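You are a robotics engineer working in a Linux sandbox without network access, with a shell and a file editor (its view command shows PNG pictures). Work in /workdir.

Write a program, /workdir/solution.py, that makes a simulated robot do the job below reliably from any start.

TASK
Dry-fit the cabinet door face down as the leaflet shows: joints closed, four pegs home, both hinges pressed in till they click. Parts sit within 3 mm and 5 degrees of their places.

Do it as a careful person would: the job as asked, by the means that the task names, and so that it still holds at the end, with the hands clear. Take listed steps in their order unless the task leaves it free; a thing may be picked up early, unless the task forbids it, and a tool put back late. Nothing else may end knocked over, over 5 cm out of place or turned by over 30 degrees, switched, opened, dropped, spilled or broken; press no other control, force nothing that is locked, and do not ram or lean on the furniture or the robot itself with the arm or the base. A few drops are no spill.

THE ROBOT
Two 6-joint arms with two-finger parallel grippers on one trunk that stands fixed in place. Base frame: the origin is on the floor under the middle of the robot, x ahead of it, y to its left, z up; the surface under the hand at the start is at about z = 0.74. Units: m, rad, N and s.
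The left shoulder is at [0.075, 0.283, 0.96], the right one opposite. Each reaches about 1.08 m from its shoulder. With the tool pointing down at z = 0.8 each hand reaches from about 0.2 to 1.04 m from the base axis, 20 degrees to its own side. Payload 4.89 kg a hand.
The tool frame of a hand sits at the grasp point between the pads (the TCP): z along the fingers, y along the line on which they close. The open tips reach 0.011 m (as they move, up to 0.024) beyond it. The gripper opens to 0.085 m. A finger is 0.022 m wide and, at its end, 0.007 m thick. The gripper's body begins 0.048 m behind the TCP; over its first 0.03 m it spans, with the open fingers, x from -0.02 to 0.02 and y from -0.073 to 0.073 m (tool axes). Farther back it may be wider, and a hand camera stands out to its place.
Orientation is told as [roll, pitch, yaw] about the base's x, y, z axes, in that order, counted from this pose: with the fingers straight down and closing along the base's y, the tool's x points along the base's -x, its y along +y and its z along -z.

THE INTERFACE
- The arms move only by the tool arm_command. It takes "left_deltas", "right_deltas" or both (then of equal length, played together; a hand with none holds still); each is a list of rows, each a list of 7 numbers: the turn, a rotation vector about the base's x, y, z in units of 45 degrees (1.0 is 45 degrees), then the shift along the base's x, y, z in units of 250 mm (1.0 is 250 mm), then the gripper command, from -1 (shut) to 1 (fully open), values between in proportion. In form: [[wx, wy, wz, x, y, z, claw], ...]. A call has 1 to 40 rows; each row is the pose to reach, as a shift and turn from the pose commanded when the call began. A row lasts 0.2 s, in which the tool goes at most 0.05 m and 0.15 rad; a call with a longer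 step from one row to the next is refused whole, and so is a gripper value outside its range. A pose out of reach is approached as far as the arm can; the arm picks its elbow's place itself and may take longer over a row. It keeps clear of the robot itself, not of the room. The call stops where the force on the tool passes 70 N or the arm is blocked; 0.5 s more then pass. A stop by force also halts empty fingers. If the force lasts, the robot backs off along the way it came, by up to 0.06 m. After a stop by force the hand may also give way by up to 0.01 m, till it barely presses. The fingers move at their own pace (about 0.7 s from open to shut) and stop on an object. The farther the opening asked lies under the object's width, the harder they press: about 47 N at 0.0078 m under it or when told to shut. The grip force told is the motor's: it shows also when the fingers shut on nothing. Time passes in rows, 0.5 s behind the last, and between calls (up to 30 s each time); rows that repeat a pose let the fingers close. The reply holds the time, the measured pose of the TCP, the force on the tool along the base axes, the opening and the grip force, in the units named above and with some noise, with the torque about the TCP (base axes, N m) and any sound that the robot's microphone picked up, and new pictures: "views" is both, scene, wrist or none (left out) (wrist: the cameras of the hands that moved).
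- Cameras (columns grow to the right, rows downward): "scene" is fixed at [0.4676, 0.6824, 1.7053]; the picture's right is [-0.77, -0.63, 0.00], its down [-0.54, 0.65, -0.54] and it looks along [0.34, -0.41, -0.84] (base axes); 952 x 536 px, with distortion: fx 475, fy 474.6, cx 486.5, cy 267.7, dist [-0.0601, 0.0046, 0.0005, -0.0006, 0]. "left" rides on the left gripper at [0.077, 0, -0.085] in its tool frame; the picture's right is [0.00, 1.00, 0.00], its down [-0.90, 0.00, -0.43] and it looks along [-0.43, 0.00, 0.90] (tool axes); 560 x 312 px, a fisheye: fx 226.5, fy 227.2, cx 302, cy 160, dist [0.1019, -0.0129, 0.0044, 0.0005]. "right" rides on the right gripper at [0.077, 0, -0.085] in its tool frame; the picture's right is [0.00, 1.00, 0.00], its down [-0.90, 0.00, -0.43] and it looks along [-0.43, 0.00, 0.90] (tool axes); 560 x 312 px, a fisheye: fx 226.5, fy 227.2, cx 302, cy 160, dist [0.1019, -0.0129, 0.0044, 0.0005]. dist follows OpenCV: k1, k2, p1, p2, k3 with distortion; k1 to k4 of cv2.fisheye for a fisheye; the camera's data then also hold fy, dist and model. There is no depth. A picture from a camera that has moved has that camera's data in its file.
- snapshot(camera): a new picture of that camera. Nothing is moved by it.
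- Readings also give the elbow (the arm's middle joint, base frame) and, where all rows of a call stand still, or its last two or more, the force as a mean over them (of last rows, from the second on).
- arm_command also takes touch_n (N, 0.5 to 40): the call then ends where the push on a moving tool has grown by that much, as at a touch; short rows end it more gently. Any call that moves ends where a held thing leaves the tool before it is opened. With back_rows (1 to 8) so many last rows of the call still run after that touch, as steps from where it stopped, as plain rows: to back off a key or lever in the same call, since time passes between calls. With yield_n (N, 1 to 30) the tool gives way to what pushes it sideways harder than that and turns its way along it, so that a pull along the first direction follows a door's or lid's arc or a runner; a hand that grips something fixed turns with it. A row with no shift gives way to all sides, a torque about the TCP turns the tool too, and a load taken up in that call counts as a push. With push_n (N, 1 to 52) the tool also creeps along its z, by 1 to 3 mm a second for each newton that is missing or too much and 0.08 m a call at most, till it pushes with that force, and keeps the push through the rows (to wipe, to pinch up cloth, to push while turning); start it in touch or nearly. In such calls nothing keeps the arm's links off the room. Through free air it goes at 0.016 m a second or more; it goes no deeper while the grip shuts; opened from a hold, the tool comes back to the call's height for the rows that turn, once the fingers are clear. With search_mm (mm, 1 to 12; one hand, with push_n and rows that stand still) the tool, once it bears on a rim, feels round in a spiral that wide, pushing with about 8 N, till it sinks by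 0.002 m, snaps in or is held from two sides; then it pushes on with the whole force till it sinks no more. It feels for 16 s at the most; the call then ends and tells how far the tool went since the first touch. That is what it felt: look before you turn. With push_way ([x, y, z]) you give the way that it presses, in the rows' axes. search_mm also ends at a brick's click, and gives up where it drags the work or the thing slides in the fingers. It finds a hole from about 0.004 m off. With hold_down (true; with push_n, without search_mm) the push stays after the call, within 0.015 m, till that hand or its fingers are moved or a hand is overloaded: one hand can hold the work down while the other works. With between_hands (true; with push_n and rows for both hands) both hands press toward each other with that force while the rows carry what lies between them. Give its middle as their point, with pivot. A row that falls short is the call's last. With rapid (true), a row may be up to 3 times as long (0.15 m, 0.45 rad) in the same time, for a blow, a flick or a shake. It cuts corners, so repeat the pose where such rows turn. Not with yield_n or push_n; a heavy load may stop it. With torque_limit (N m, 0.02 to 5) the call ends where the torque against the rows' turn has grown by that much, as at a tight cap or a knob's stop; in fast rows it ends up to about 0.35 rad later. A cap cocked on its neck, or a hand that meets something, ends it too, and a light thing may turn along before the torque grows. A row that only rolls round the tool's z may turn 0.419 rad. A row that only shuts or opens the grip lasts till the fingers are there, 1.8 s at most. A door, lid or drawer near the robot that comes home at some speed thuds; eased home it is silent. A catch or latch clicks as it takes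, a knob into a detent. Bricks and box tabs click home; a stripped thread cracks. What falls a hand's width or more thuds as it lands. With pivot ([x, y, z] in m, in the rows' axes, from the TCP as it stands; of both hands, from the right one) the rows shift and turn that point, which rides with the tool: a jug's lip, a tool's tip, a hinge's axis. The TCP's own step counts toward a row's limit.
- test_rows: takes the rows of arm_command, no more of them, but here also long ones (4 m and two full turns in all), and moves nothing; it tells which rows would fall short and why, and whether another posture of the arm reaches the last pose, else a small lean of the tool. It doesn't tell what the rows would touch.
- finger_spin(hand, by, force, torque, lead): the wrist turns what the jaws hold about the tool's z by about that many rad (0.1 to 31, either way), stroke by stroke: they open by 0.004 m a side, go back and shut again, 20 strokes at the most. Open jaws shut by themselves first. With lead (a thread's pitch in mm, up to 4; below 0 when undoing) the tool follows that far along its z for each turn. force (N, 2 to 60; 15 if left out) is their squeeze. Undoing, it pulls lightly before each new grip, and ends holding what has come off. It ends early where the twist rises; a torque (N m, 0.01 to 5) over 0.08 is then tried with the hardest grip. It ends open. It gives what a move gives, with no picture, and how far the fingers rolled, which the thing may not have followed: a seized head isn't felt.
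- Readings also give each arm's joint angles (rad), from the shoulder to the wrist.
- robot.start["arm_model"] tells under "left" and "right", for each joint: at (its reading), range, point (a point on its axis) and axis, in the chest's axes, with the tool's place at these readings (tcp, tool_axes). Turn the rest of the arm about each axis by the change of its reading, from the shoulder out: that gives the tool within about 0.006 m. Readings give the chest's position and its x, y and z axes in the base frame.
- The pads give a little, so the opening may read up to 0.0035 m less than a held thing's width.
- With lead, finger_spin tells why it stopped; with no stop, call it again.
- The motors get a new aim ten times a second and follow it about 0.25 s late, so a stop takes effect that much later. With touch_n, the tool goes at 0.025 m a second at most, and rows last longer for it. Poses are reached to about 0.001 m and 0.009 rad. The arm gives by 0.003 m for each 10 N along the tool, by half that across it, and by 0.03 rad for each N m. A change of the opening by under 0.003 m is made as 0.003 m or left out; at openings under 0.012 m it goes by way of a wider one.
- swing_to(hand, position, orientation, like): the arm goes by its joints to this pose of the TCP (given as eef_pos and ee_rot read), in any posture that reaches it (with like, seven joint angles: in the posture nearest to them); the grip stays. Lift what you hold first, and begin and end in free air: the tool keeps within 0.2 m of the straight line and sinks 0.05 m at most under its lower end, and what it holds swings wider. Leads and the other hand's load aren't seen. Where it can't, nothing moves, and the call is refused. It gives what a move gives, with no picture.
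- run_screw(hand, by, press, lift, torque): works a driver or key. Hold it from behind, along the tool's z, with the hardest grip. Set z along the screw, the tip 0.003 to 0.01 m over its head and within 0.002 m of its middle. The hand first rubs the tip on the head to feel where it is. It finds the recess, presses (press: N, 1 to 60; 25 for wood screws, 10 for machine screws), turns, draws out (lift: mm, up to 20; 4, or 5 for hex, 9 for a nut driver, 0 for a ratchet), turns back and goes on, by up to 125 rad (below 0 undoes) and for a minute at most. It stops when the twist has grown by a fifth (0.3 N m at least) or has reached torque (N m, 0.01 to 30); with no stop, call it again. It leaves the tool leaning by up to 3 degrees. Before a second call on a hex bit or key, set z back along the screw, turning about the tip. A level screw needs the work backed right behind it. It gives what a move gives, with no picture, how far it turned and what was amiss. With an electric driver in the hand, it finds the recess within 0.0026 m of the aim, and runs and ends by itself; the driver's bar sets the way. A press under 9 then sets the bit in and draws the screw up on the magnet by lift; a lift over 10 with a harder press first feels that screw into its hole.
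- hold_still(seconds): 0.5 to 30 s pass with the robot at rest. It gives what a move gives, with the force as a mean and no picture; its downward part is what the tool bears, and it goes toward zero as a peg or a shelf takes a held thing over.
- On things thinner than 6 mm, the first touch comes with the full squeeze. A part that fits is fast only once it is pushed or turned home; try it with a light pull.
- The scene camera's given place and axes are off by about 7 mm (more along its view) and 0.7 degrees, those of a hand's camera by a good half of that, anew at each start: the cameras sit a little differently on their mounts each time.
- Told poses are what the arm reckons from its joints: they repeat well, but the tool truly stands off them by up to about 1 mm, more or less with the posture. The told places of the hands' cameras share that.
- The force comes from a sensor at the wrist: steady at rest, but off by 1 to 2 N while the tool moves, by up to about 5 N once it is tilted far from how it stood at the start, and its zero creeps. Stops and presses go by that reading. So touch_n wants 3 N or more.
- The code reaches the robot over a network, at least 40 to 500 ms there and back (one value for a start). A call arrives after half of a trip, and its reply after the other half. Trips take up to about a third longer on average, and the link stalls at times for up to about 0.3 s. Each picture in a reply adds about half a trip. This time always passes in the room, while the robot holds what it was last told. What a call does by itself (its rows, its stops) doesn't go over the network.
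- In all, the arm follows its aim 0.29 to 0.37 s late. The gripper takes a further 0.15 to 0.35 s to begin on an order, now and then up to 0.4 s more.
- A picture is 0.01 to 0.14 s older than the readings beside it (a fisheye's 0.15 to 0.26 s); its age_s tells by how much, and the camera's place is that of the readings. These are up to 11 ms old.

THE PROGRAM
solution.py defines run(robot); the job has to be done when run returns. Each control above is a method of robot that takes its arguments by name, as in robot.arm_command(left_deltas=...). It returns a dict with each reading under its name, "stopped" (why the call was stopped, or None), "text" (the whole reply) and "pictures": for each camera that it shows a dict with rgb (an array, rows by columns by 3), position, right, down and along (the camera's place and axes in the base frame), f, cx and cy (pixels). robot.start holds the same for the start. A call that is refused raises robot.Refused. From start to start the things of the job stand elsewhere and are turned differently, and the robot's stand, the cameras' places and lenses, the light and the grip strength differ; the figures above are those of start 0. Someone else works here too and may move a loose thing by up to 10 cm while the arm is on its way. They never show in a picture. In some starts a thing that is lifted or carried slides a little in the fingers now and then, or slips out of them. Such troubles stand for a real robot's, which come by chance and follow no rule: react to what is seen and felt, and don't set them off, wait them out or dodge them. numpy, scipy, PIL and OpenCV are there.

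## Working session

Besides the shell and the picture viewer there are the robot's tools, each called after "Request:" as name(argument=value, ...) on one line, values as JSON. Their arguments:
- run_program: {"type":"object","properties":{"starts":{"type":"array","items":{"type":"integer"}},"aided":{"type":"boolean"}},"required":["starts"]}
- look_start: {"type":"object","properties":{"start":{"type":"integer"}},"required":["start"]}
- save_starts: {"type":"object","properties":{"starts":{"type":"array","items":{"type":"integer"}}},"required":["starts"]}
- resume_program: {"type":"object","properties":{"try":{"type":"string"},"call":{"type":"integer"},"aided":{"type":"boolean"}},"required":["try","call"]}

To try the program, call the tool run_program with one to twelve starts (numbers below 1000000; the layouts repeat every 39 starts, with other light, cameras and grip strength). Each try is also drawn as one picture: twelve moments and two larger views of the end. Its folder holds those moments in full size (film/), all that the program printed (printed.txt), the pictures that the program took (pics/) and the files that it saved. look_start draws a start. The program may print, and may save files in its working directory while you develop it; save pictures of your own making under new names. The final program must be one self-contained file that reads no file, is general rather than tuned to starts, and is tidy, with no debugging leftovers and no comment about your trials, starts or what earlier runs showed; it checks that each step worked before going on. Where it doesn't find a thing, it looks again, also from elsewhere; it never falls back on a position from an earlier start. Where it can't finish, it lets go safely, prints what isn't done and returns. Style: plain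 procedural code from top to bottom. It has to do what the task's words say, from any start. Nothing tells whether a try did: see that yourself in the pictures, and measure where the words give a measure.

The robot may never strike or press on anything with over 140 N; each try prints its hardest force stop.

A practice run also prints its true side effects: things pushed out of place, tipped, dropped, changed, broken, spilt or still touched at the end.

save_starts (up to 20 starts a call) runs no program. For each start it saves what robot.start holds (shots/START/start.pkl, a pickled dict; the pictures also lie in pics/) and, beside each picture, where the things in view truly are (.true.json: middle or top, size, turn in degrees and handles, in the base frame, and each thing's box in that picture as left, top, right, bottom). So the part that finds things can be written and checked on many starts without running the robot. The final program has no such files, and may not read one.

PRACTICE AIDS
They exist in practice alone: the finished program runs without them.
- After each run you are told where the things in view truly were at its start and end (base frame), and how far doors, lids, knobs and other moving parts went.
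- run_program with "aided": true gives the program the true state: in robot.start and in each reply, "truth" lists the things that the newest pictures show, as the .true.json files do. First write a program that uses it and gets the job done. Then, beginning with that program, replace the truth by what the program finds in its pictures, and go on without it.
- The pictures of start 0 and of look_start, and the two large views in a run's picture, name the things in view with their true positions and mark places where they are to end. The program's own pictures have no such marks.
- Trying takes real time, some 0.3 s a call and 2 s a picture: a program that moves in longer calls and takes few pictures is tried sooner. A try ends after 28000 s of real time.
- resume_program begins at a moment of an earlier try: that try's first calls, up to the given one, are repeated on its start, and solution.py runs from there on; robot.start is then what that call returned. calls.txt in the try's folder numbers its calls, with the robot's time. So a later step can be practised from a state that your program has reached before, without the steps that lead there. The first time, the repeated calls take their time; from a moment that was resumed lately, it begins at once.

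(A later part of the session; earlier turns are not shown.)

View /tmp/a.png

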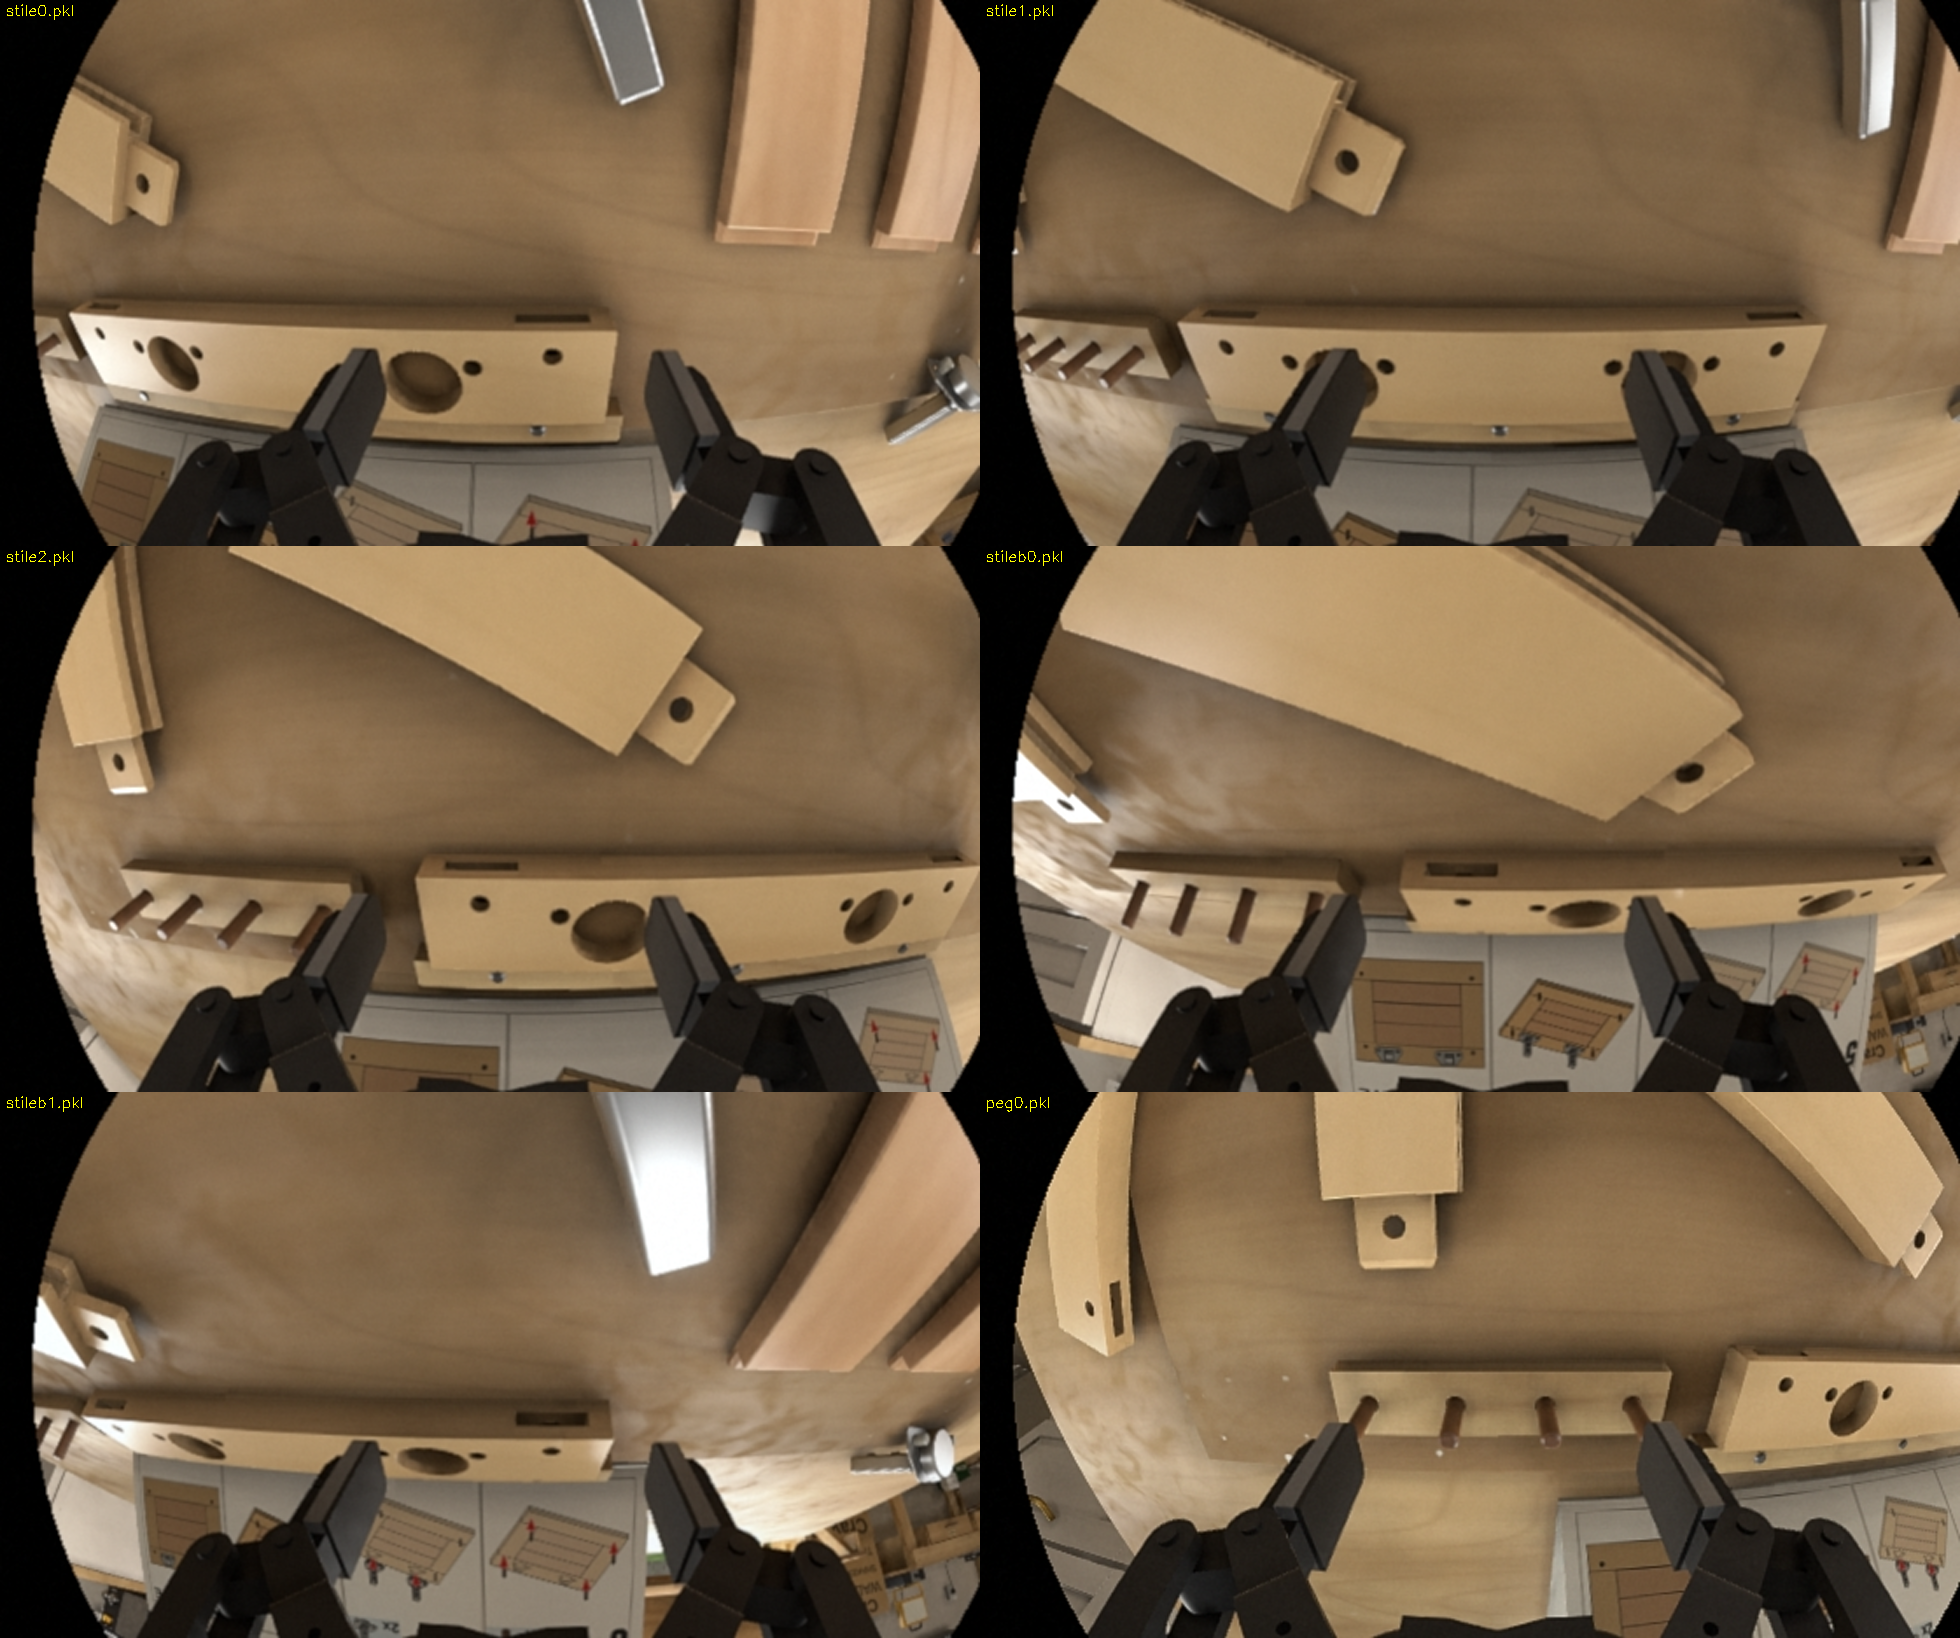

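View /tmp/b.png

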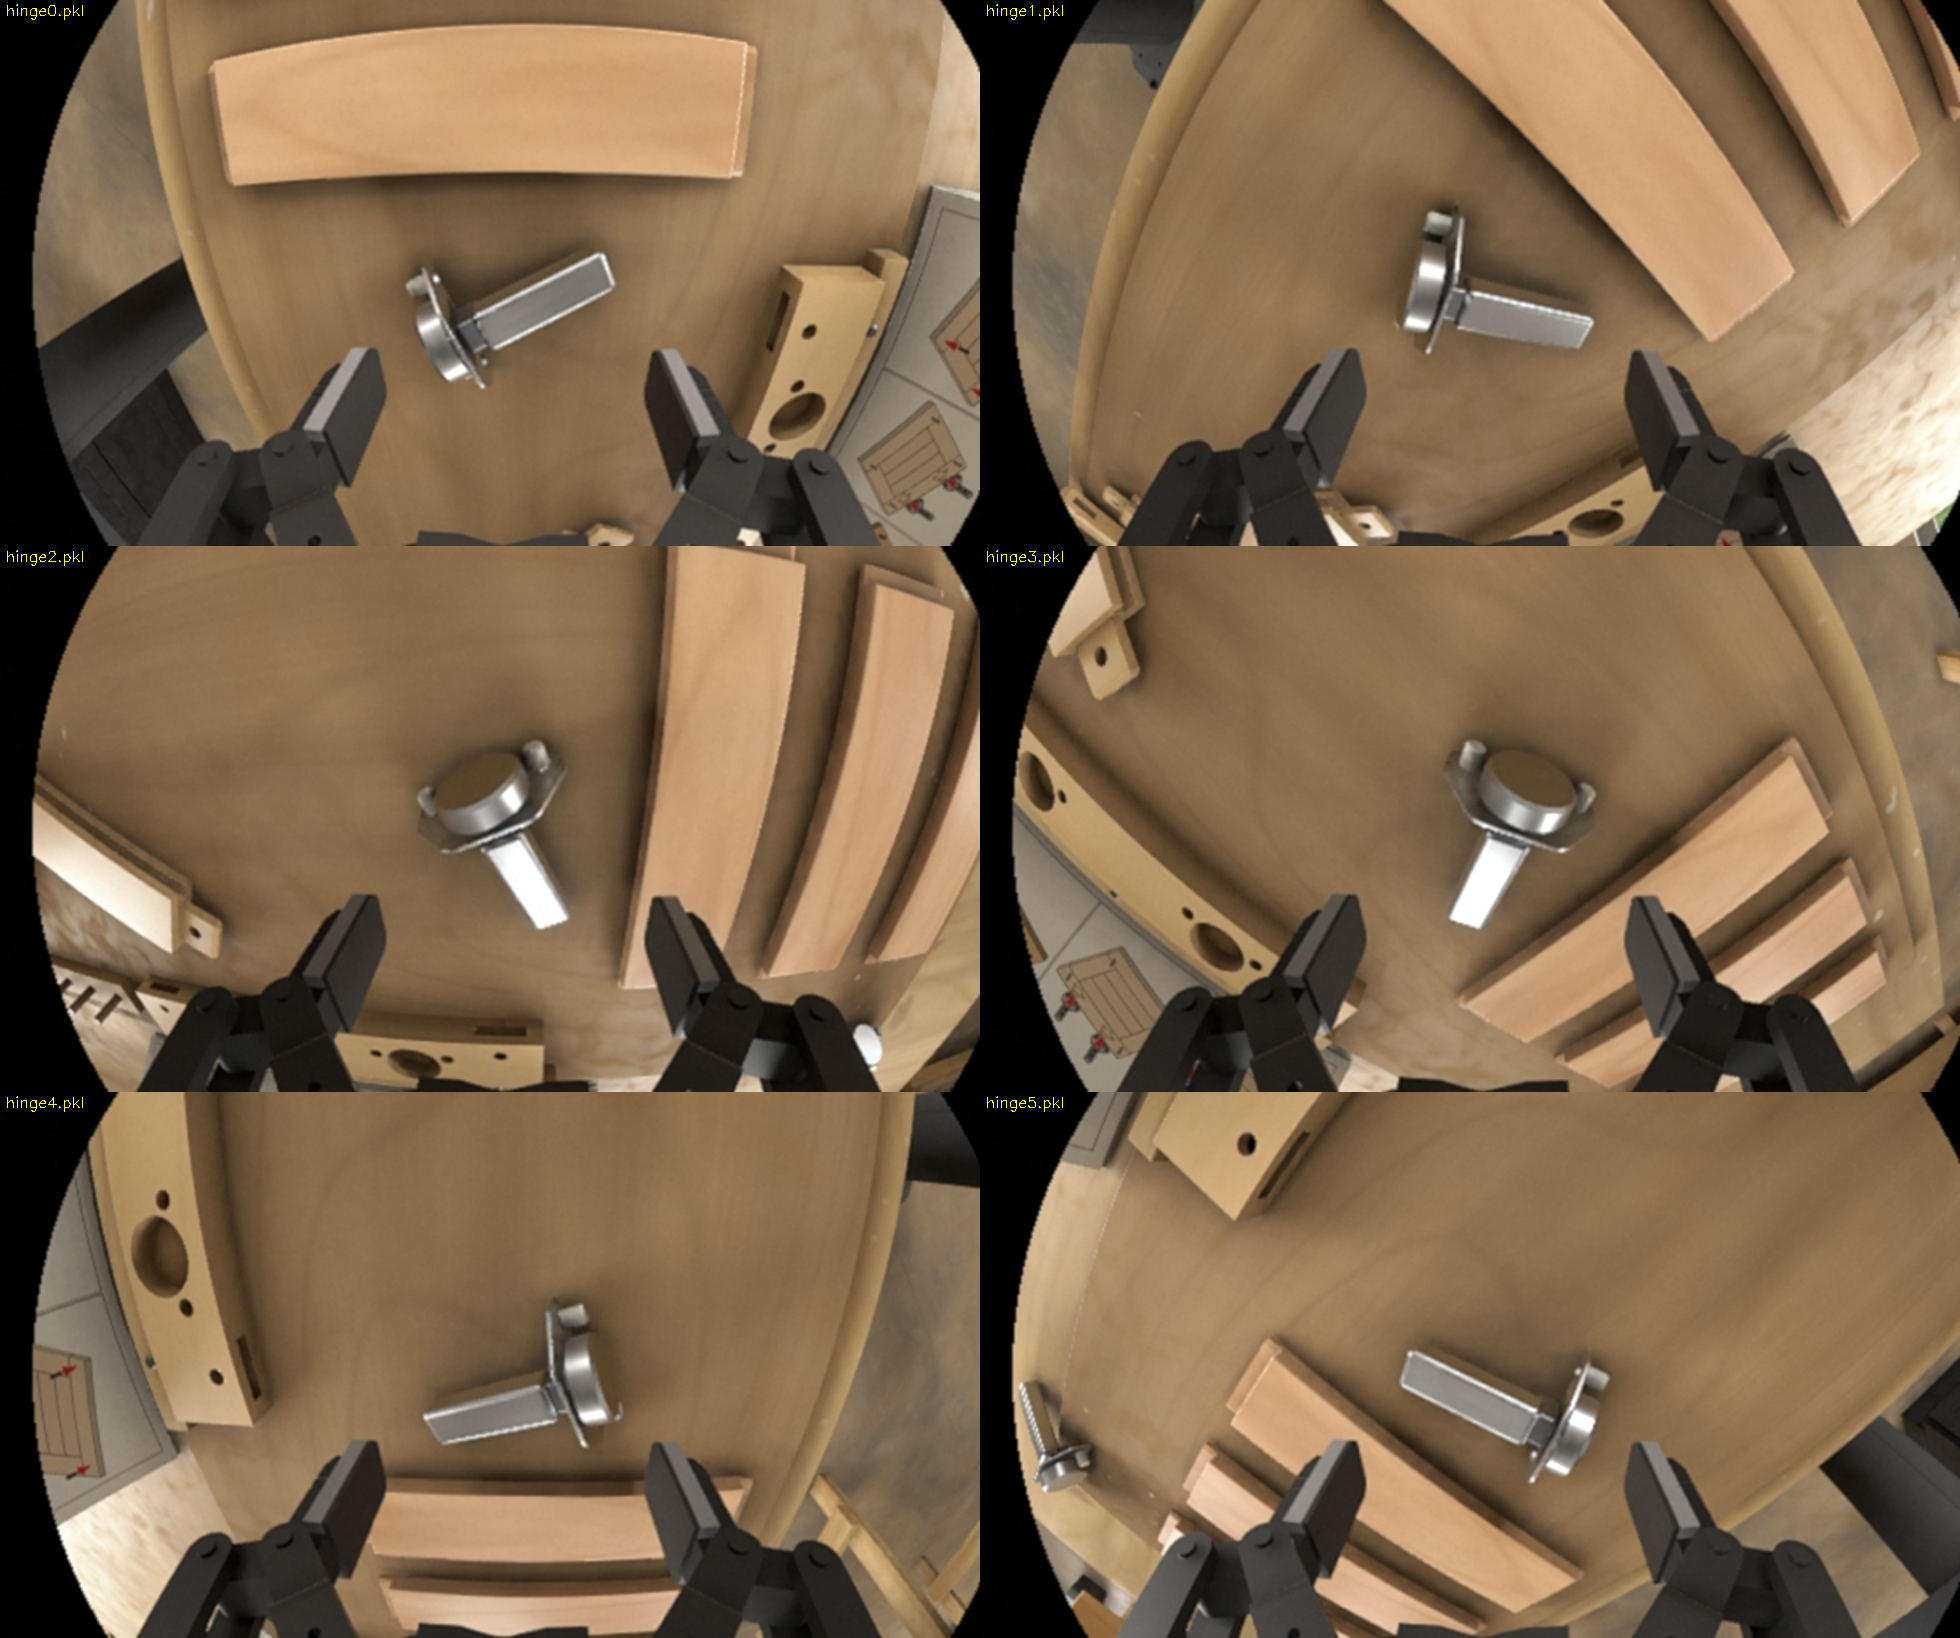

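View /tmp/c.png

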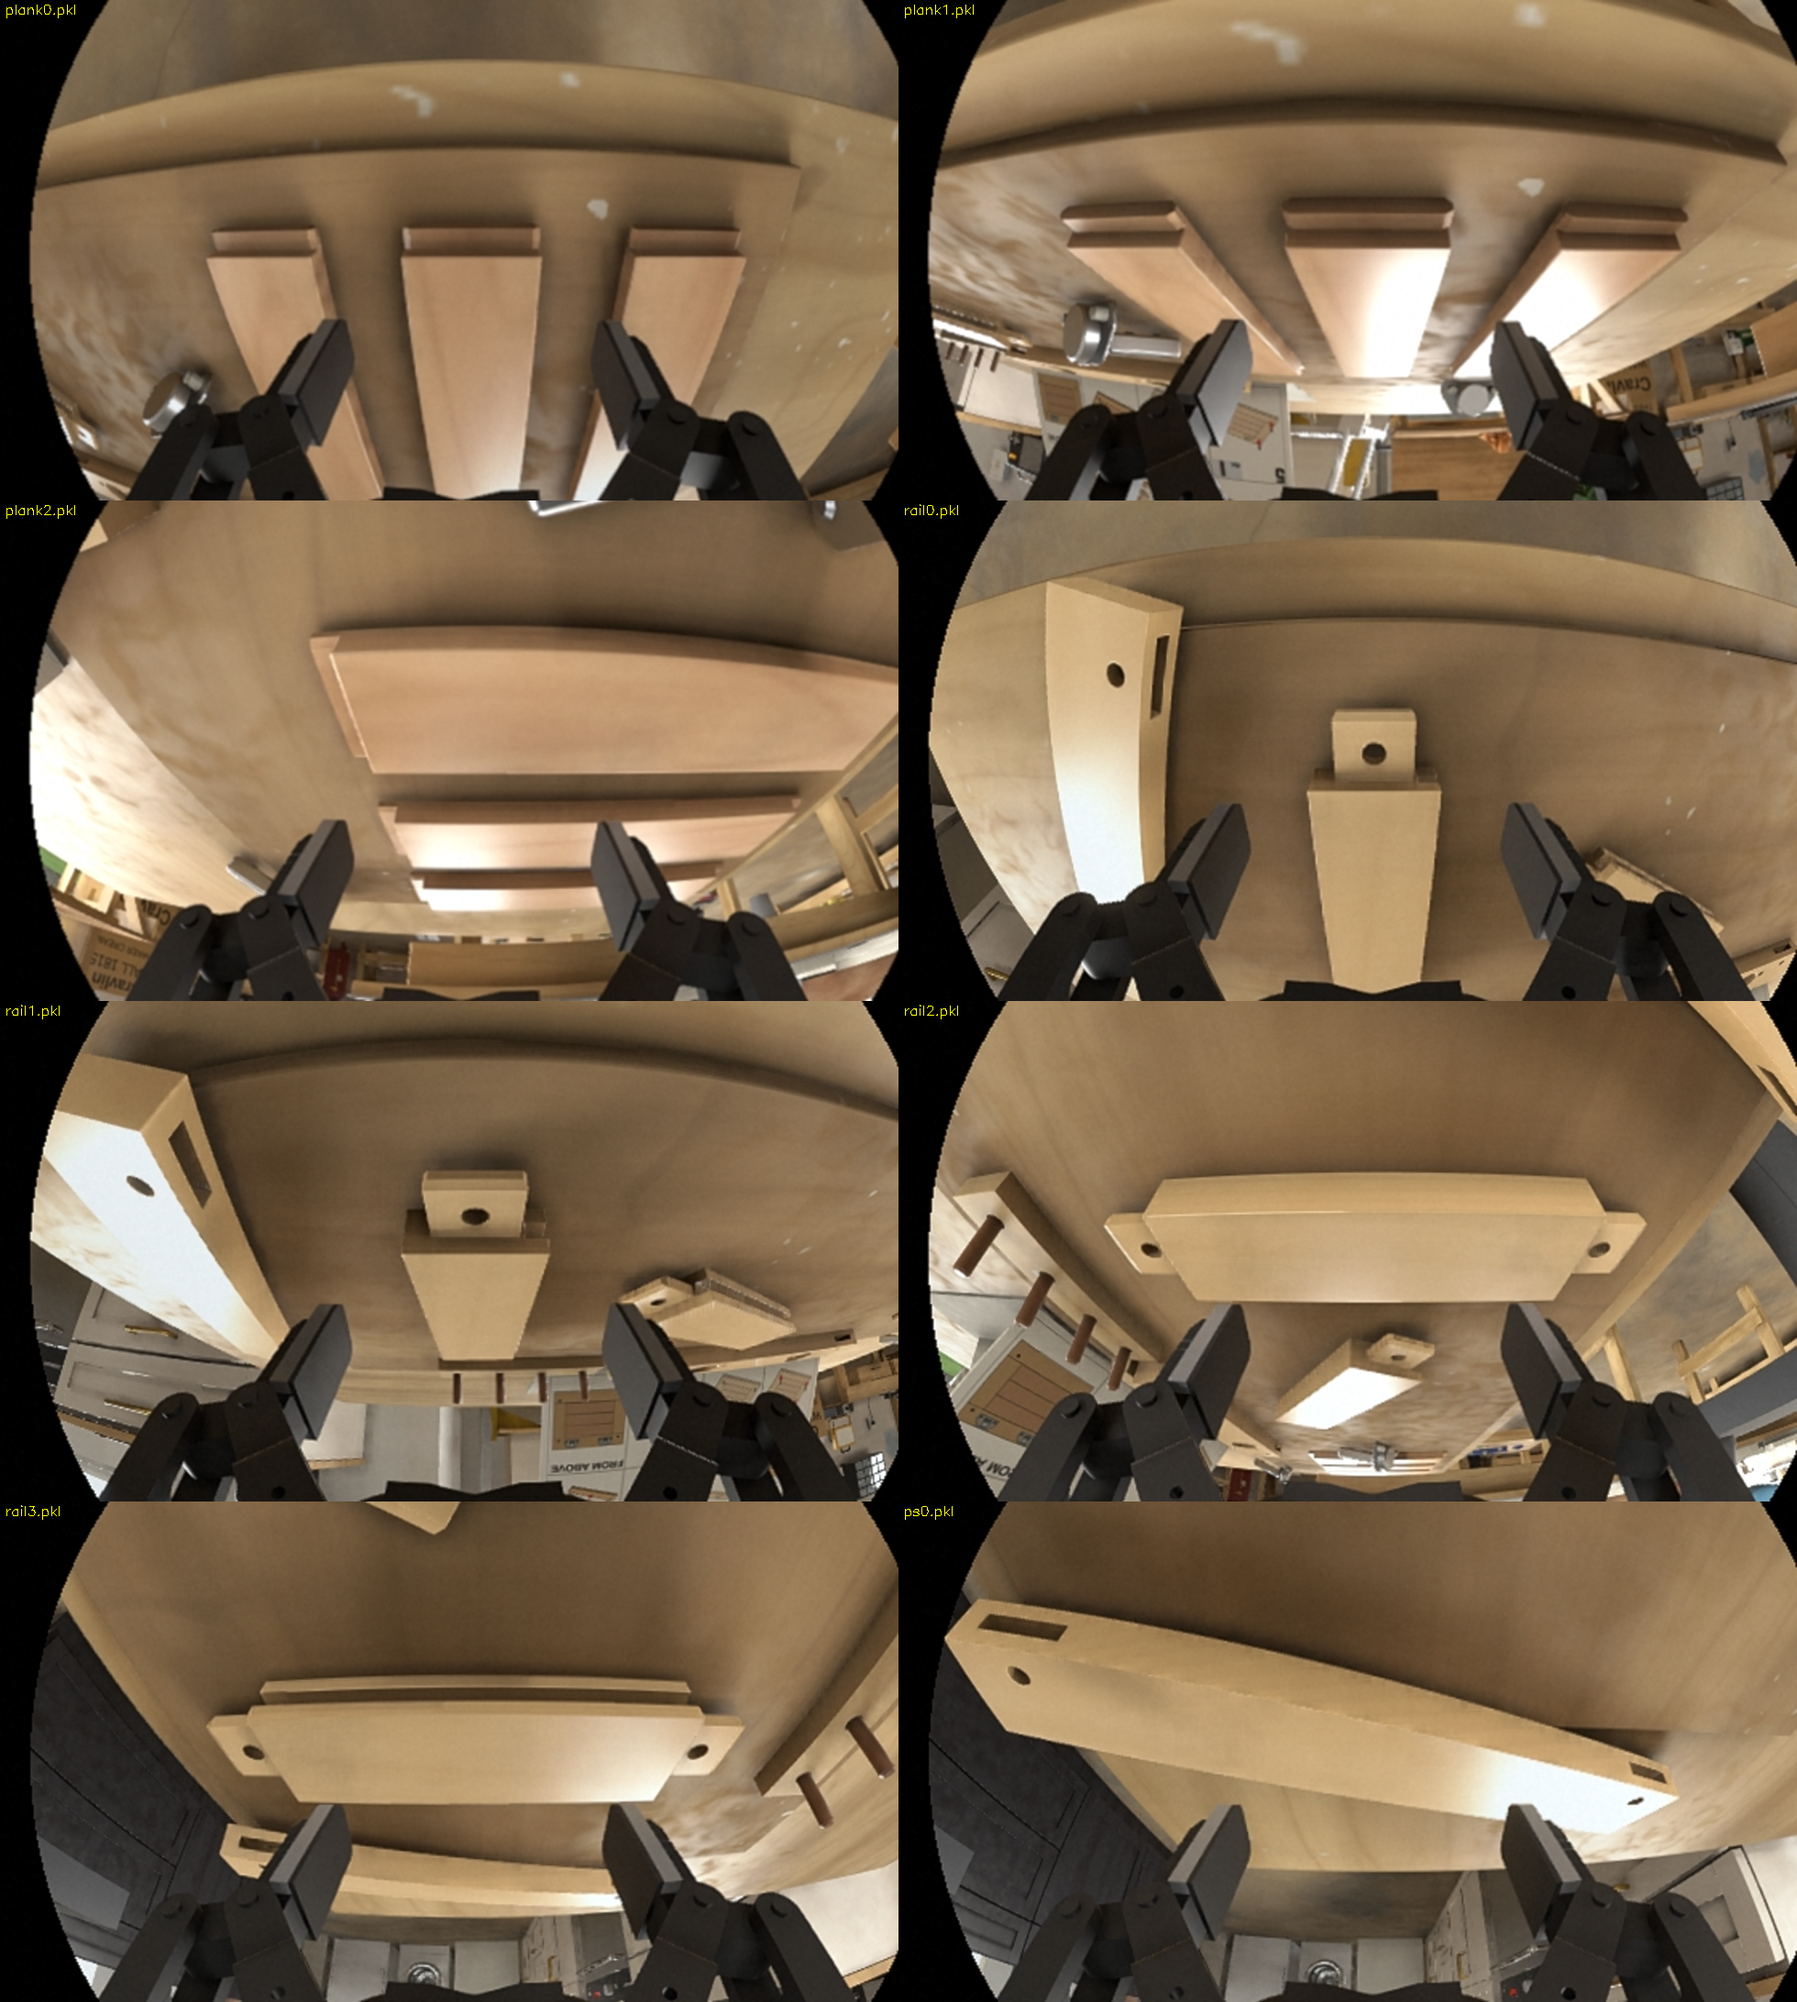

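```bash
cd /workdir; cat runs/003_start2/calls.txt | head -12; python3 - <<'E'
import pickle,glob,numpy as np
from scipy.spatial.transform import Rotation as Rot
np.set_printoptions(precision=4,suppress=True,linewidth=200)
R0=np.diag([-1.,1,-1])
for f in sorted(glob.glob('runs/003_start2/*.pkl')):
    d=pickle.load(open(f,'rb'));p=d['pic'];rd=d['rd']
    if 'scene' in f: continue
    h='left' if any(k in f for k in('leaf','stile','hinge','plank')) else 'right'
    R=Rot.from_euler('xyz',rd[h+'_ee_rot']).as_matrix()@R0
    C=np.array([p['right'],p['down'],p['along']]).T
    print(f[-12:],h,R.T@(p['position']-rd[h+'_eef_pos']),Rot.from_matrix(R.T@C).as_rotvec(),p['age_s'],p['f'],p['cx'],p['cy'])
print(d['truth'][:2])
for s in range(8):
    d=pickle.load(open(f'shots/{s}/start.pkl','rb'))
    for h in('left','right'):
        p=d['pictures'][h]
        R=Rot.from_euler('xyz',d[h+'_ee_rot']).as_matrix()@R0
        C=np.array([p['right'],p['down'],p['along']]).T
        print(s,h,d[h+'_eef_pos'],R.T@(p['position']-d[h+'_eef_pos']),Rot.from_matrix(R.T@C).as_rotvec(),p['f'],p['fy'],p['cx'],p['cy'],p['dist'],p['rgb'].shape)
E
```

```text
1 1.8 s arm_command
2 4.9 s arm_command
3 5.0 s snapshot
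4 6.8 s arm_command
5 6.8 s snapshot
6 7.8 s arm_command
7 7.9 s snapshot
8 9.5 s arm_command
9 9.6 s snapshot
10 11.3 s arm_command
11 11.3 s snapshot
12 13.1 s arm_command
2/hinge0.pkl left [ 0.0767  0.     -0.085 ] [-0.3487 -0.3498  1.5422] 0.209 226.5 302.0 160.0
2/hinge1.pkl left [ 0.0767  0.0002 -0.0851] [-0.3475 -0.3504  1.5423] 0.191 226.5 302.0 160.0
2/hinge2.pkl left [ 0.0767 -0.     -0.0849] [-0.3482 -0.3502  1.5423] 0.199 226.5 302.0 160.0
2/hinge3.pkl left [ 0.0765 -0.0001 -0.0852] [-0.3466 -0.3484  1.5426] 0.2 226.5 302.0 160.0
2/hinge4.pkl left [ 0.0772 -0.0003 -0.085 ] [-0.3475 -0.3478  1.5432] 0.211 226.5 302.0 160.0
2/hinge5.pkl left [ 0.0773 -0.0003 -0.0852] [-0.3485 -0.3485  1.5434] 0.209 226.5 302.0 160.0
t2/leaf0.pkl left [ 0.0764  0.0003 -0.0849] [-0.3475 -0.3504  1.543 ] 0.202 226.5 302.0 160.0
t2/leaf1.pkl left [ 0.0764 -0.     -0.0848] [-0.3488 -0.3506  1.5424] 0.189 226.5 302.0 160.0
t2/leaf2.pkl left [ 0.0761 -0.0001 -0.0848] [-0.3476 -0.3497  1.5426] 0.207 226.5 302.0 160.0
t2/leaf3.pkl left [ 0.0762 -0.0005 -0.0848] [-0.3479 -0.3483  1.5415] 0.204 226.5 302.0 160.0
t2/leaf4.pkl left [ 0.0763 -0.0007 -0.085 ] [-0.3477 -0.3485  1.5429] 0.197 226.5 302.0 160.0
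t2/leaf5.pkl left [ 0.0765 -0.0002 -0.0847] [-0.3479 -0.3487  1.5429] 0.207 226.5 302.0 160.0
rt2/peg0.pkl right [ 0.0773 -0.0001 -0.0844] [-0.3479 -0.3496  1.5418] 0.192 226.5 302.0 160.0
2/plank0.pkl left [ 0.0763 -0.0002 -0.085 ] [-0.3487 -0.349   1.5431] 0.217 226.5 302.0 160.0
2/plank1.pkl left [ 0.0763 -0.0004 -0.0847] [-0.3485 -0.3491  1.5419] 0.194 226.5 302.0 160.0
2/plank2.pkl left [ 0.0766 -0.0001 -0.0851] [-0.3498 -0.3487  1.5431] 0.194 226.5 302.0 160.0
art2/ps0.pkl right [ 0.0771 -0.0002 -0.0843] [-0.3493 -0.3504  1.5432] 0.207 226.5 302.0 160.0
art2/ps1.pkl right [ 0.0772  0.0004 -0.0845] [-0.3485 -0.3484  1.5431] 0.203 226.5 302.0 160.0
t2/rail0.pkl right [ 0.0776 -0.0001 -0.0843] [-0.3482 -0.3493  1.5437] 0.212 226.5 302.0 160.0
t2/rail1.pkl right [ 0.0774 -0.0001 -0.0846] [-0.3488 -0.349   1.5431] 0.21 226.5 302.0 160.0
t2/rail2.pkl right [ 0.0769  0.0003 -0.0845] [-0.349  -0.3494  1.5432] 0.186 226.5 302.0 160.0
t2/rail3.pkl right [ 0.0773 -0.0004 -0.0845] [-0.3486 -0.3496  1.543 ] 0.2 226.5 302.0 160.0
2/stile0.pkl left [ 0.0762 -0.0003 -0.0849] [-0.3486 -0.3494  1.5435] 0.202 226.5 302.0 160.0
2/stile1.pkl left [ 0.0765 -0.0005 -0.0847] [-0.3493 -0.3489  1.5415] 0.199 226.5 302.0 160.0
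2/stile2.pkl left [ 0.0762  0.     -0.0851] [-0.3485 -0.3486  1.5434] 0.209 226.5 302.0 160.0
/stileb0.pkl left [ 0.0761  0.0001 -0.085 ] [-0.3485 -0.3485  1.543 ] 0.196 226.5 302.0 160.0
/stileb1.pkl left [ 0.0762 -0.0005 -0.0846] [-0.3485 -0.3493  1.5429] 0.193 226.5 302.0 160.0
[{'name': 'plain stile', 'centre': [0.724, -0.313, 0.758], 'size': [0.3, 0.05, 0.019], 'yaw': 160.0, 'tilt': 7, 'foot_top_z': [0.74, 0.777]}, {'name': 'grooved rail', 'centre': [0.766, 0.001, 0.758], 'size': [0.05, 0.208, 0.019], 'yaw': 150.0, 'tilt': 0, 'foot_top_z': [0.749, 0.768]}]
0 left [0.5789, 0.342, 1.0341] [ 0.0772  0.0005 -0.0853] [-0.349  -0.3503  1.5436] 226.5 227.2 302.0 160.0 [ 0.1019 -0.0129  0.0044  0.0005] (312, 560, 3)
0 right [0.6244, -0.2939, 1.0709] [ 0.0761  0.     -0.0845] [-0.3497 -0.3504  1.5426] 226.5 227.2 302.0 160.0 [ 0.1019 -0.0129  0.0044  0.0005] (312, 560, 3)
1 left [0.5116, 0.2293, 0.9953] [ 0.0776  0.     -0.0852] [-0.3506 -0.3494  1.5412] 226.5 227.2 302.0 160.0 [ 0.1019 -0.0129  0.0044  0.0005] (312, 560, 3)
1 right [0.7036, -0.3514, 0.9932] [ 0.0765  0.0005 -0.0848] [-0.3503 -0.3483  1.5428] 226.5 227.2 302.0 160.0 [ 0.1019 -0.0129  0.0044  0.0005] (312, 560, 3)
2 left [0.602, 0.2895, 1.0368] [ 0.0764 -0.0004 -0.0852] [-0.3483 -0.3495  1.5418] 226.5 227.2 302.0 160.0 [ 0.1019 -0.0129  0.0044  0.0005] (312, 560, 3)
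2 right [0.6269, -0.2904, 1.0042] [ 0.0773  0.0001 -0.0848] [-0.3479 -0.3494  1.5439] 226.5 227.2 302.0 160.0 [ 0.1019 -0.0129  0.0044  0.0005] (312, 560, 3)
3 left [0.6205, 0.2181, 0.9924] [ 0.0769 -0.0006 -0.0849] [-0.3514 -0.3469  1.542 ] 226.5 227.2 302.0 160.0 [ 0.1019 -0.0129  0.0044  0.0005] (312, 560, 3)
3 right [0.6141, -0.3042, 1.0623] [ 0.0772  0.     -0.0845] [-0.3507 -0.3466  1.542 ] 226.5 227.2 302.0 160.0 [ 0.1019 -0.0129  0.0044  0.0005] (312, 560, 3)
4 left [0.5243, 0.1995, 1.0913] [ 0.0766  0.0006 -0.085 ] [-0.3465 -0.3491  1.5427] 226.5 227.2 302.0 160.0 [ 0.1019 -0.0129  0.0044  0.0005] (312, 560, 3)
4 right [0.5269, -0.1912, 1.0713] [ 0.0769 -0.0004 -0.0845] [-0.3475 -0.3488  1.5426] 226.5 227.2 302.0 160.0 [ 0.1019 -0.0129  0.0044  0.0005] (312, 560, 3)
5 left [0.6613, 0.3196, 1.0346] [ 0.0765 -0.0007 -0.0853] [-0.3491 -0.3495  1.543 ] 226.5 227.2 302.0 160.0 [ 0.1019 -0.0129  0.0044  0.0005] (312, 560, 3)
5 right [0.7009, -0.323, 1.0287] [ 0.0775 -0.0002 -0.0847] [-0.3488 -0.3483  1.5435] 226.5 227.2 302.0 160.0 [ 0.1019 -0.0129  0.0044  0.0005] (312, 560, 3)
6 left [0.5356, 0.1653, 1.0574] [ 0.0774  0.0001 -0.0851] [-0.3504 -0.3509  1.5421] 226.5 227.2 302.0 160.0 [ 0.1019 -0.0129  0.0044  0.0005] (312, 560, 3)
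6 right [0.5697, -0.3174, 1.0004] [ 0.0765  0.0005 -0.0848] [-0.3502 -0.3499  1.542 ] 226.5 227.2 302.0 160.0 [ 0.1019 -0.0129  0.0044  0.0005] (312, 560, 3)
7 left [0.6849, 0.258, 1.0303] [ 0.0775 -0.0004 -0.0851] [-0.3484 -0.3466  1.5399] 226.5 227.2 302.0 160.0 [ 0.1019 -0.0129  0.0044  0.0005] (312, 560, 3)
7 right [0.5114, -0.229, 1.0463] [ 0.0765  0.0002 -0.085 ] [-0.3487 -0.3469  1.5397] 226.5 227.2 302.0 160.0 [ 0.1019 -0.0129  0.0044  0.0005] (312, 560, 3)
```

```bash
cd /workdir; cat > dev/vis0.py <<'E'
import numpy as np, cv2, pickle
from scipy.spatial.transform import Rotation as Rot
from scipy.optimize import least_squares
np.set_printoptions(precision=4,suppress=True,linewidth=200)
R0=np.diag([-1.,1,-1])
MP=np.array([.0768,0,-.0848]);MR=Rot.from_rotvec([-.3486,-.3492,1.5428]).as_matrix()
def load(f,h,src='cam'):
    d=pickle.load(open(f,'rb'));p=d['pic'];rd=d['rd']
    C=Rot.from_matrix(np.array([p['right'],p['down'],p['along']]).T).as_matrix()
    c=np.array(p['position'])
    if src=='tcp': c=np.array(rd[h+'_eef_pos'])+C@MR.T@MP
    return dict(name=f,h=h,img=cv2.GaussianBlur(p['rgb'].astype(np.float32),(0,0),.6),rgb=p['rgb'],C=C,c=c,K=(p['f'],p['fy'],p['cx'],p['cy']),D=np.array(p['dist']))
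def cam(v,m): return v['c']+v['C']@m[:3], v['C']@Rot.from_rotvec(m[3:6]).as_matrix()
def pix(v,X):
    r=np.hypot(X[...,0],X[...,1])+1e-12;t=np.arctan2(r,X[...,2]);t2=t*t;k=v['D']
    td=t*(1+t2*(k[0]+t2*(k[1]+t2*(k[2]+t2*k[3]))))
    return np.stack([v['K'][0]*td*X[...,0]/r+v['K'][2],v['K'][1]*td*X[...,1]/r+v['K'][3]],-1)
def ray(v,u):
    x=(u[...,0]-v['K'][2])/v['K'][0];y=(u[...,1]-v['K'][3])/v['K'][1];td=np.hypot(x,y)+1e-12
    T=np.linspace(0,1.6,800);k=v['D'];t2=T*T
    t=np.interp(td,T*(1+t2*(k[0]+t2*(k[1]+t2*(k[2]+t2*k[3])))),T)
    return np.stack([np.sin(t)*x/td,np.sin(t)*y/td,np.cos(t)],-1)
def proj(v,m,P):
    c,C=cam(v,m);return pix(v,(P-c)@C)
def fmask():
    m=np.ones((312,560),np.uint8)
    cv2.fillPoly(m,[np.array([(196,194),(220,194),(226,225),(202,285),(210,312),(70,312),(105,252),(160,240),(180,212)])],0)
    cv2.fillPoly(m,[np.array([(368,195),(393,195),(410,212),(430,243),(478,252),(512,312),(375,312),(385,285),(363,225)])],0)
    m[298:]=0
    yy,xx=np.mgrid[:312,:560];m[np.hypot(xx-302,yy-160)>277]=0;m[:3]=0;m[:,-3:]=0
    return m
FM=fmask()
X,Y,Z=np.eye(3)
def line(a,b,n1,n2,n=None):
    a,b=np.array(a,float),np.array(b,float);n=n or 12
    t=(np.arange(n)+1)/(n+1);T=(b-a)/np.linalg.norm(b-a)
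    return np.hstack([a+t[:,None]*(b-a),np.tile(np.r_[T,n1,n2],(n,1))])
def circ(c,r,n=24,N=Z):
    a=np.arange(n)*2*np.pi/n
    return np.hstack([np.array(c)+r*np.c_[np.cos(a),np.sin(a),0*a],np.c_[-np.sin(a),np.cos(a),0*a],np.tile(np.r_[N,N],(n,1))])
def rect(x0,x1,y0,y1,z,nx=30,ny=10):
    return np.vstack([line([x0,y0,z],[x1,y0,z],Z,Z,nx),line([x0,y1,z],[x1,y1,z],Z,Z,nx),line([x0,y0,z],[x0,y1,z],Z,Z,ny),line([x1,y0,z],[x1,y1,z],Z,Z,ny)])
def measure(v,m,E,R,extra=None):
    c,C=cam(v,m);P=E[:,:3];d=c-P;d/=np.linalg.norm(d,axis=1)[:,None]
    ok=((E[:,6:9]*d).sum(1)>.15)&((E[:,9:12]*d).sum(1)>.15)
    u=proj(v,m,P);t=proj(v,m,P+1e-4*E[:,3:6])-u;t/=np.linalg.norm(t,axis=1)[:,None];n=np.c_[-t[:,1],t[:,0]]
    ui=np.round(u).astype(int);ok&=(ui[:,0]>=0)&(ui[:,0]<560)&(ui[:,1]>=0)&(ui[:,1]<312)
    ok[ok]&=FM[ui[ok,1],ui[ok,0]]>0
    if extra is not None: ok&=extra(P,c)
    i=np.flatnonzero(ok)
    if not len(i): return i,np.zeros((0,3)),np.zeros(0),np.zeros((0,2))
    u,t,n=u[i],t[i],n[i];s=np.arange(-R-1,R+1.01,.25)
    pr=0
    for k in(-1,0,1):
        q=(u[:,None]+k*t[:,None]+s[None,:,None]*n[:,None]).astype(np.float32)
        pr=pr+cv2.remap(v['img'],q[...,0],q[...,1],cv2.INTER_CUBIC)/3
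    g=np.linalg.norm(pr[:,4:]-pr[:,:-4],axis=2);s=s[2:-2]
    pk=(g[:,1:-1]>=g[:,2:])&(g[:,1:-1]>g[:,:-2]);sc=pk*g[:,1:-1]*np.exp(-.5*(s[1:-1]/(R*.6))**2)
    j=sc.argmax(1)+1;a=np.arange(len(i));g0,g1,g2=g[a,j-1],g[a,j],g[a,j+1]
    o=s[j]+.25*np.clip(.5*(g0-g2)/(g0-2*g1+g2-1e-9),-1,1)
    q=u+o[:,None]*n;M=np.cross(ray(v,q-t),ray(v,q+t));M/=np.linalg.norm(M,axis=1)[:,None]
    w=np.clip(g1/12,0,1)*(sc.max(1)>2)
    return i,M,w,q
def place(E,p):
    R=Rot.from_euler('zyx',[0,0,0]).as_matrix() if len(p)<4 else Rot.from_euler('xyz',[p[5],p[4],p[3]]).as_matrix()
    return np.hstack([E[:,:3]@R.T+p[:3],E[:,3:6]@R.T,E[:,6:9]@R.T,E[:,9:12]@R.T])
def draw(v,m,E,sc=3,q=None):
    im=cv2.resize(v['rgb'][:,:,::-1],None,fx=sc,fy=sc,interpolation=cv2.INTER_CUBIC)
    c,C=cam(v,m);d=c-E[:,:3];ok=((E[:,6:9]*d).sum(1)>0)&((E[:,9:12]*d).sum(1)>0)
    for u in proj(v,m,E[ok,:3]): cv2.circle(im,tuple(np.round((u+.5)*sc-.5).astype(int)),1,(0,255,0),-1)
    return im
def solve(par,free,build,views,radii,extra=None):
    par={k:np.array(x,float) for k,x in par.items()}
    def unpack(x):
        p={k:a.copy() for k,a in par.items()};o=0
        for k,idx in free.items(): p[k][idx]=x[o:o+len(idx)];o+=len(idx)
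        return p
    for R in radii:
        E=build(par);ms=[measure(v,par[v['h']],E,R,extra) for v in views]
        def res(x):
            p=unpack(x);E=build(p);out=[]
            for v,(i,M,w,q) in zip(views,ms):
                c,C=cam(v,p[v['h']]);Xc=(E[i,:3]-c)@C
                out.append(w*226*(M*Xc).sum(1)/np.linalg.norm(Xc,axis=1))
            return np.concatenate(out)
        x0=np.concatenate([par[k][idx] for k,idx in free.items()])
        r=least_squares(res,x0,loss='cauchy',f_scale=max(.3,R/5),x_scale=1e-3,max_nfev=15);par=unpack(r.x)
    print('n',len(r.fun),'med',np.median(abs(r.fun[r.fun!=0])))
    return par
E
cat > dev/geo1.py <<'E'
from vis0 import *
import sys
D='/workdir/runs/003_start2/'
for src in('cam','tcp'):
    views=[load(D+f+'.pkl','left',src) for f in 'stile0 stile1 stile2 stileb0 stileb1 hinge0 hinge4 hinge3 hinge5 leaf5'.split()]
    def build(p):
        g=p['g'];E=[rect(-g[0],g[0],-g[1],g[1],0,10,60)]
        for s in(-1,1):
            E+=[circ([g[2],s*g[3],0],g[4]),circ([g[5],s*g[6],0],g[7],48)]
            for k in(-1,1):E.append(circ([g[8],s*g[6]+k*g[9],0],g[10]))
            y0,y1,z0,z1=s*g[11]-g[12],s*g[11]+g[12],g[13],g[14];x=-g[0]
            E+=[line([x,y0,z0],[x,y1,z0],-X,-X),line([x,y0,z1],[x,y1,z1],-X,-X),line([x,y0,z0],[x,y0,z1],-X,-X,3),line([x,y1,z0],[x,y1,z1],-X,-X,3)]
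        return place(np.vstack(E),p['pose'])
    par=dict(left=np.zeros(6),pose=[.9,.13,.768,0,0,0],g=[.025,.15,-.012,.125,.004,.002,.06,.0175,-.0075,.0225,.004,.125,.016,-.0055,-.0135])
    par=solve(par,dict(left=[0,1,2,3,4,5],pose=[0,1,2,3]),build,views,[14,12,10,8,6])
    print(par)
    par=solve(par,dict(left=[0,1,2,3,4,5],pose=[0,1,2,3,4,5],g=list(range(15))),build,views,[8,6,4,3,2,2])
    print(src,par)
    if src=='cam':
        cv2.imwrite('/tmp/a.png',np.vstack([np.hstack([draw(v,par['left'],build(par),2)[250:,:1000] for v in views[i:i+2]]) for i in(0,2)]))
        pickle.dump(par,open('/tmp/par.pkl','wb'))
E
cd dev; python3 geo1.py
```

```text
n 2678 med 0.5688255732959837
{'left': array([ 0.005 , -0.0003, -0.0028,  0.0009, -0.0001, -0.005 ]), 'pose': array([0.8999, 0.1299, 0.7686, 0.0014, 0.    , 0.    ]), 'g': array([ 0.025 ,  0.15  , -0.012 ,  0.125 ,  0.004 ,  0.002 ,  0.06  ,  0.0175, -0.0075,  0.0225,  0.004 ,  0.125 ,  0.016 , -0.0055, -0.0135])}
n 2698 med 0.11838515617298742
cam {'left': array([ 0.0049, -0.0009, -0.0032, -0.0033, -0.0003, -0.0053]), 'pose': array([ 0.8999,  0.1298,  0.7688,  0.0003, -0.0064, -0.001 ]), 'g': array([ 0.0249,  0.15  , -0.0129,  0.1249,  0.0037,  0.0025,  0.07  ,  0.0172, -0.0056,  0.0152,  0.    ,  0.1249,  0.0152, -0.0062, -0.0125])}
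n 2681 med 0.5879234725702871
{'left': array([ 0.0051, -0.0002, -0.0026,  0.0018, -0.001 , -0.004 ]), 'pose': array([0.8994, 0.13  , 0.7682, 0.0004, 0.    , 0.    ]), 'g': array([ 0.025 ,  0.15  , -0.012 ,  0.125 ,  0.004 ,  0.002 ,  0.06  ,  0.0175, -0.0075,  0.0225,  0.004 ,  0.125 ,  0.016 , -0.0055, -0.0135])}
n 2713 med 0.19122917005447043
tcp {'left': array([ 0.0047, -0.0007, -0.0032, -0.0022,  0.0005, -0.0047]), 'pose': array([ 0.8996,  0.1298,  0.7685,  0.0008, -0.0109,  0.0004]), 'g': array([ 0.0249,  0.1502, -0.0128,  0.1251,  0.0037,  0.0022,  0.0685,  0.0166, -0.0102,  0.0224, -0.    ,  0.1252,  0.0152, -0.0062, -0.0126])}
```

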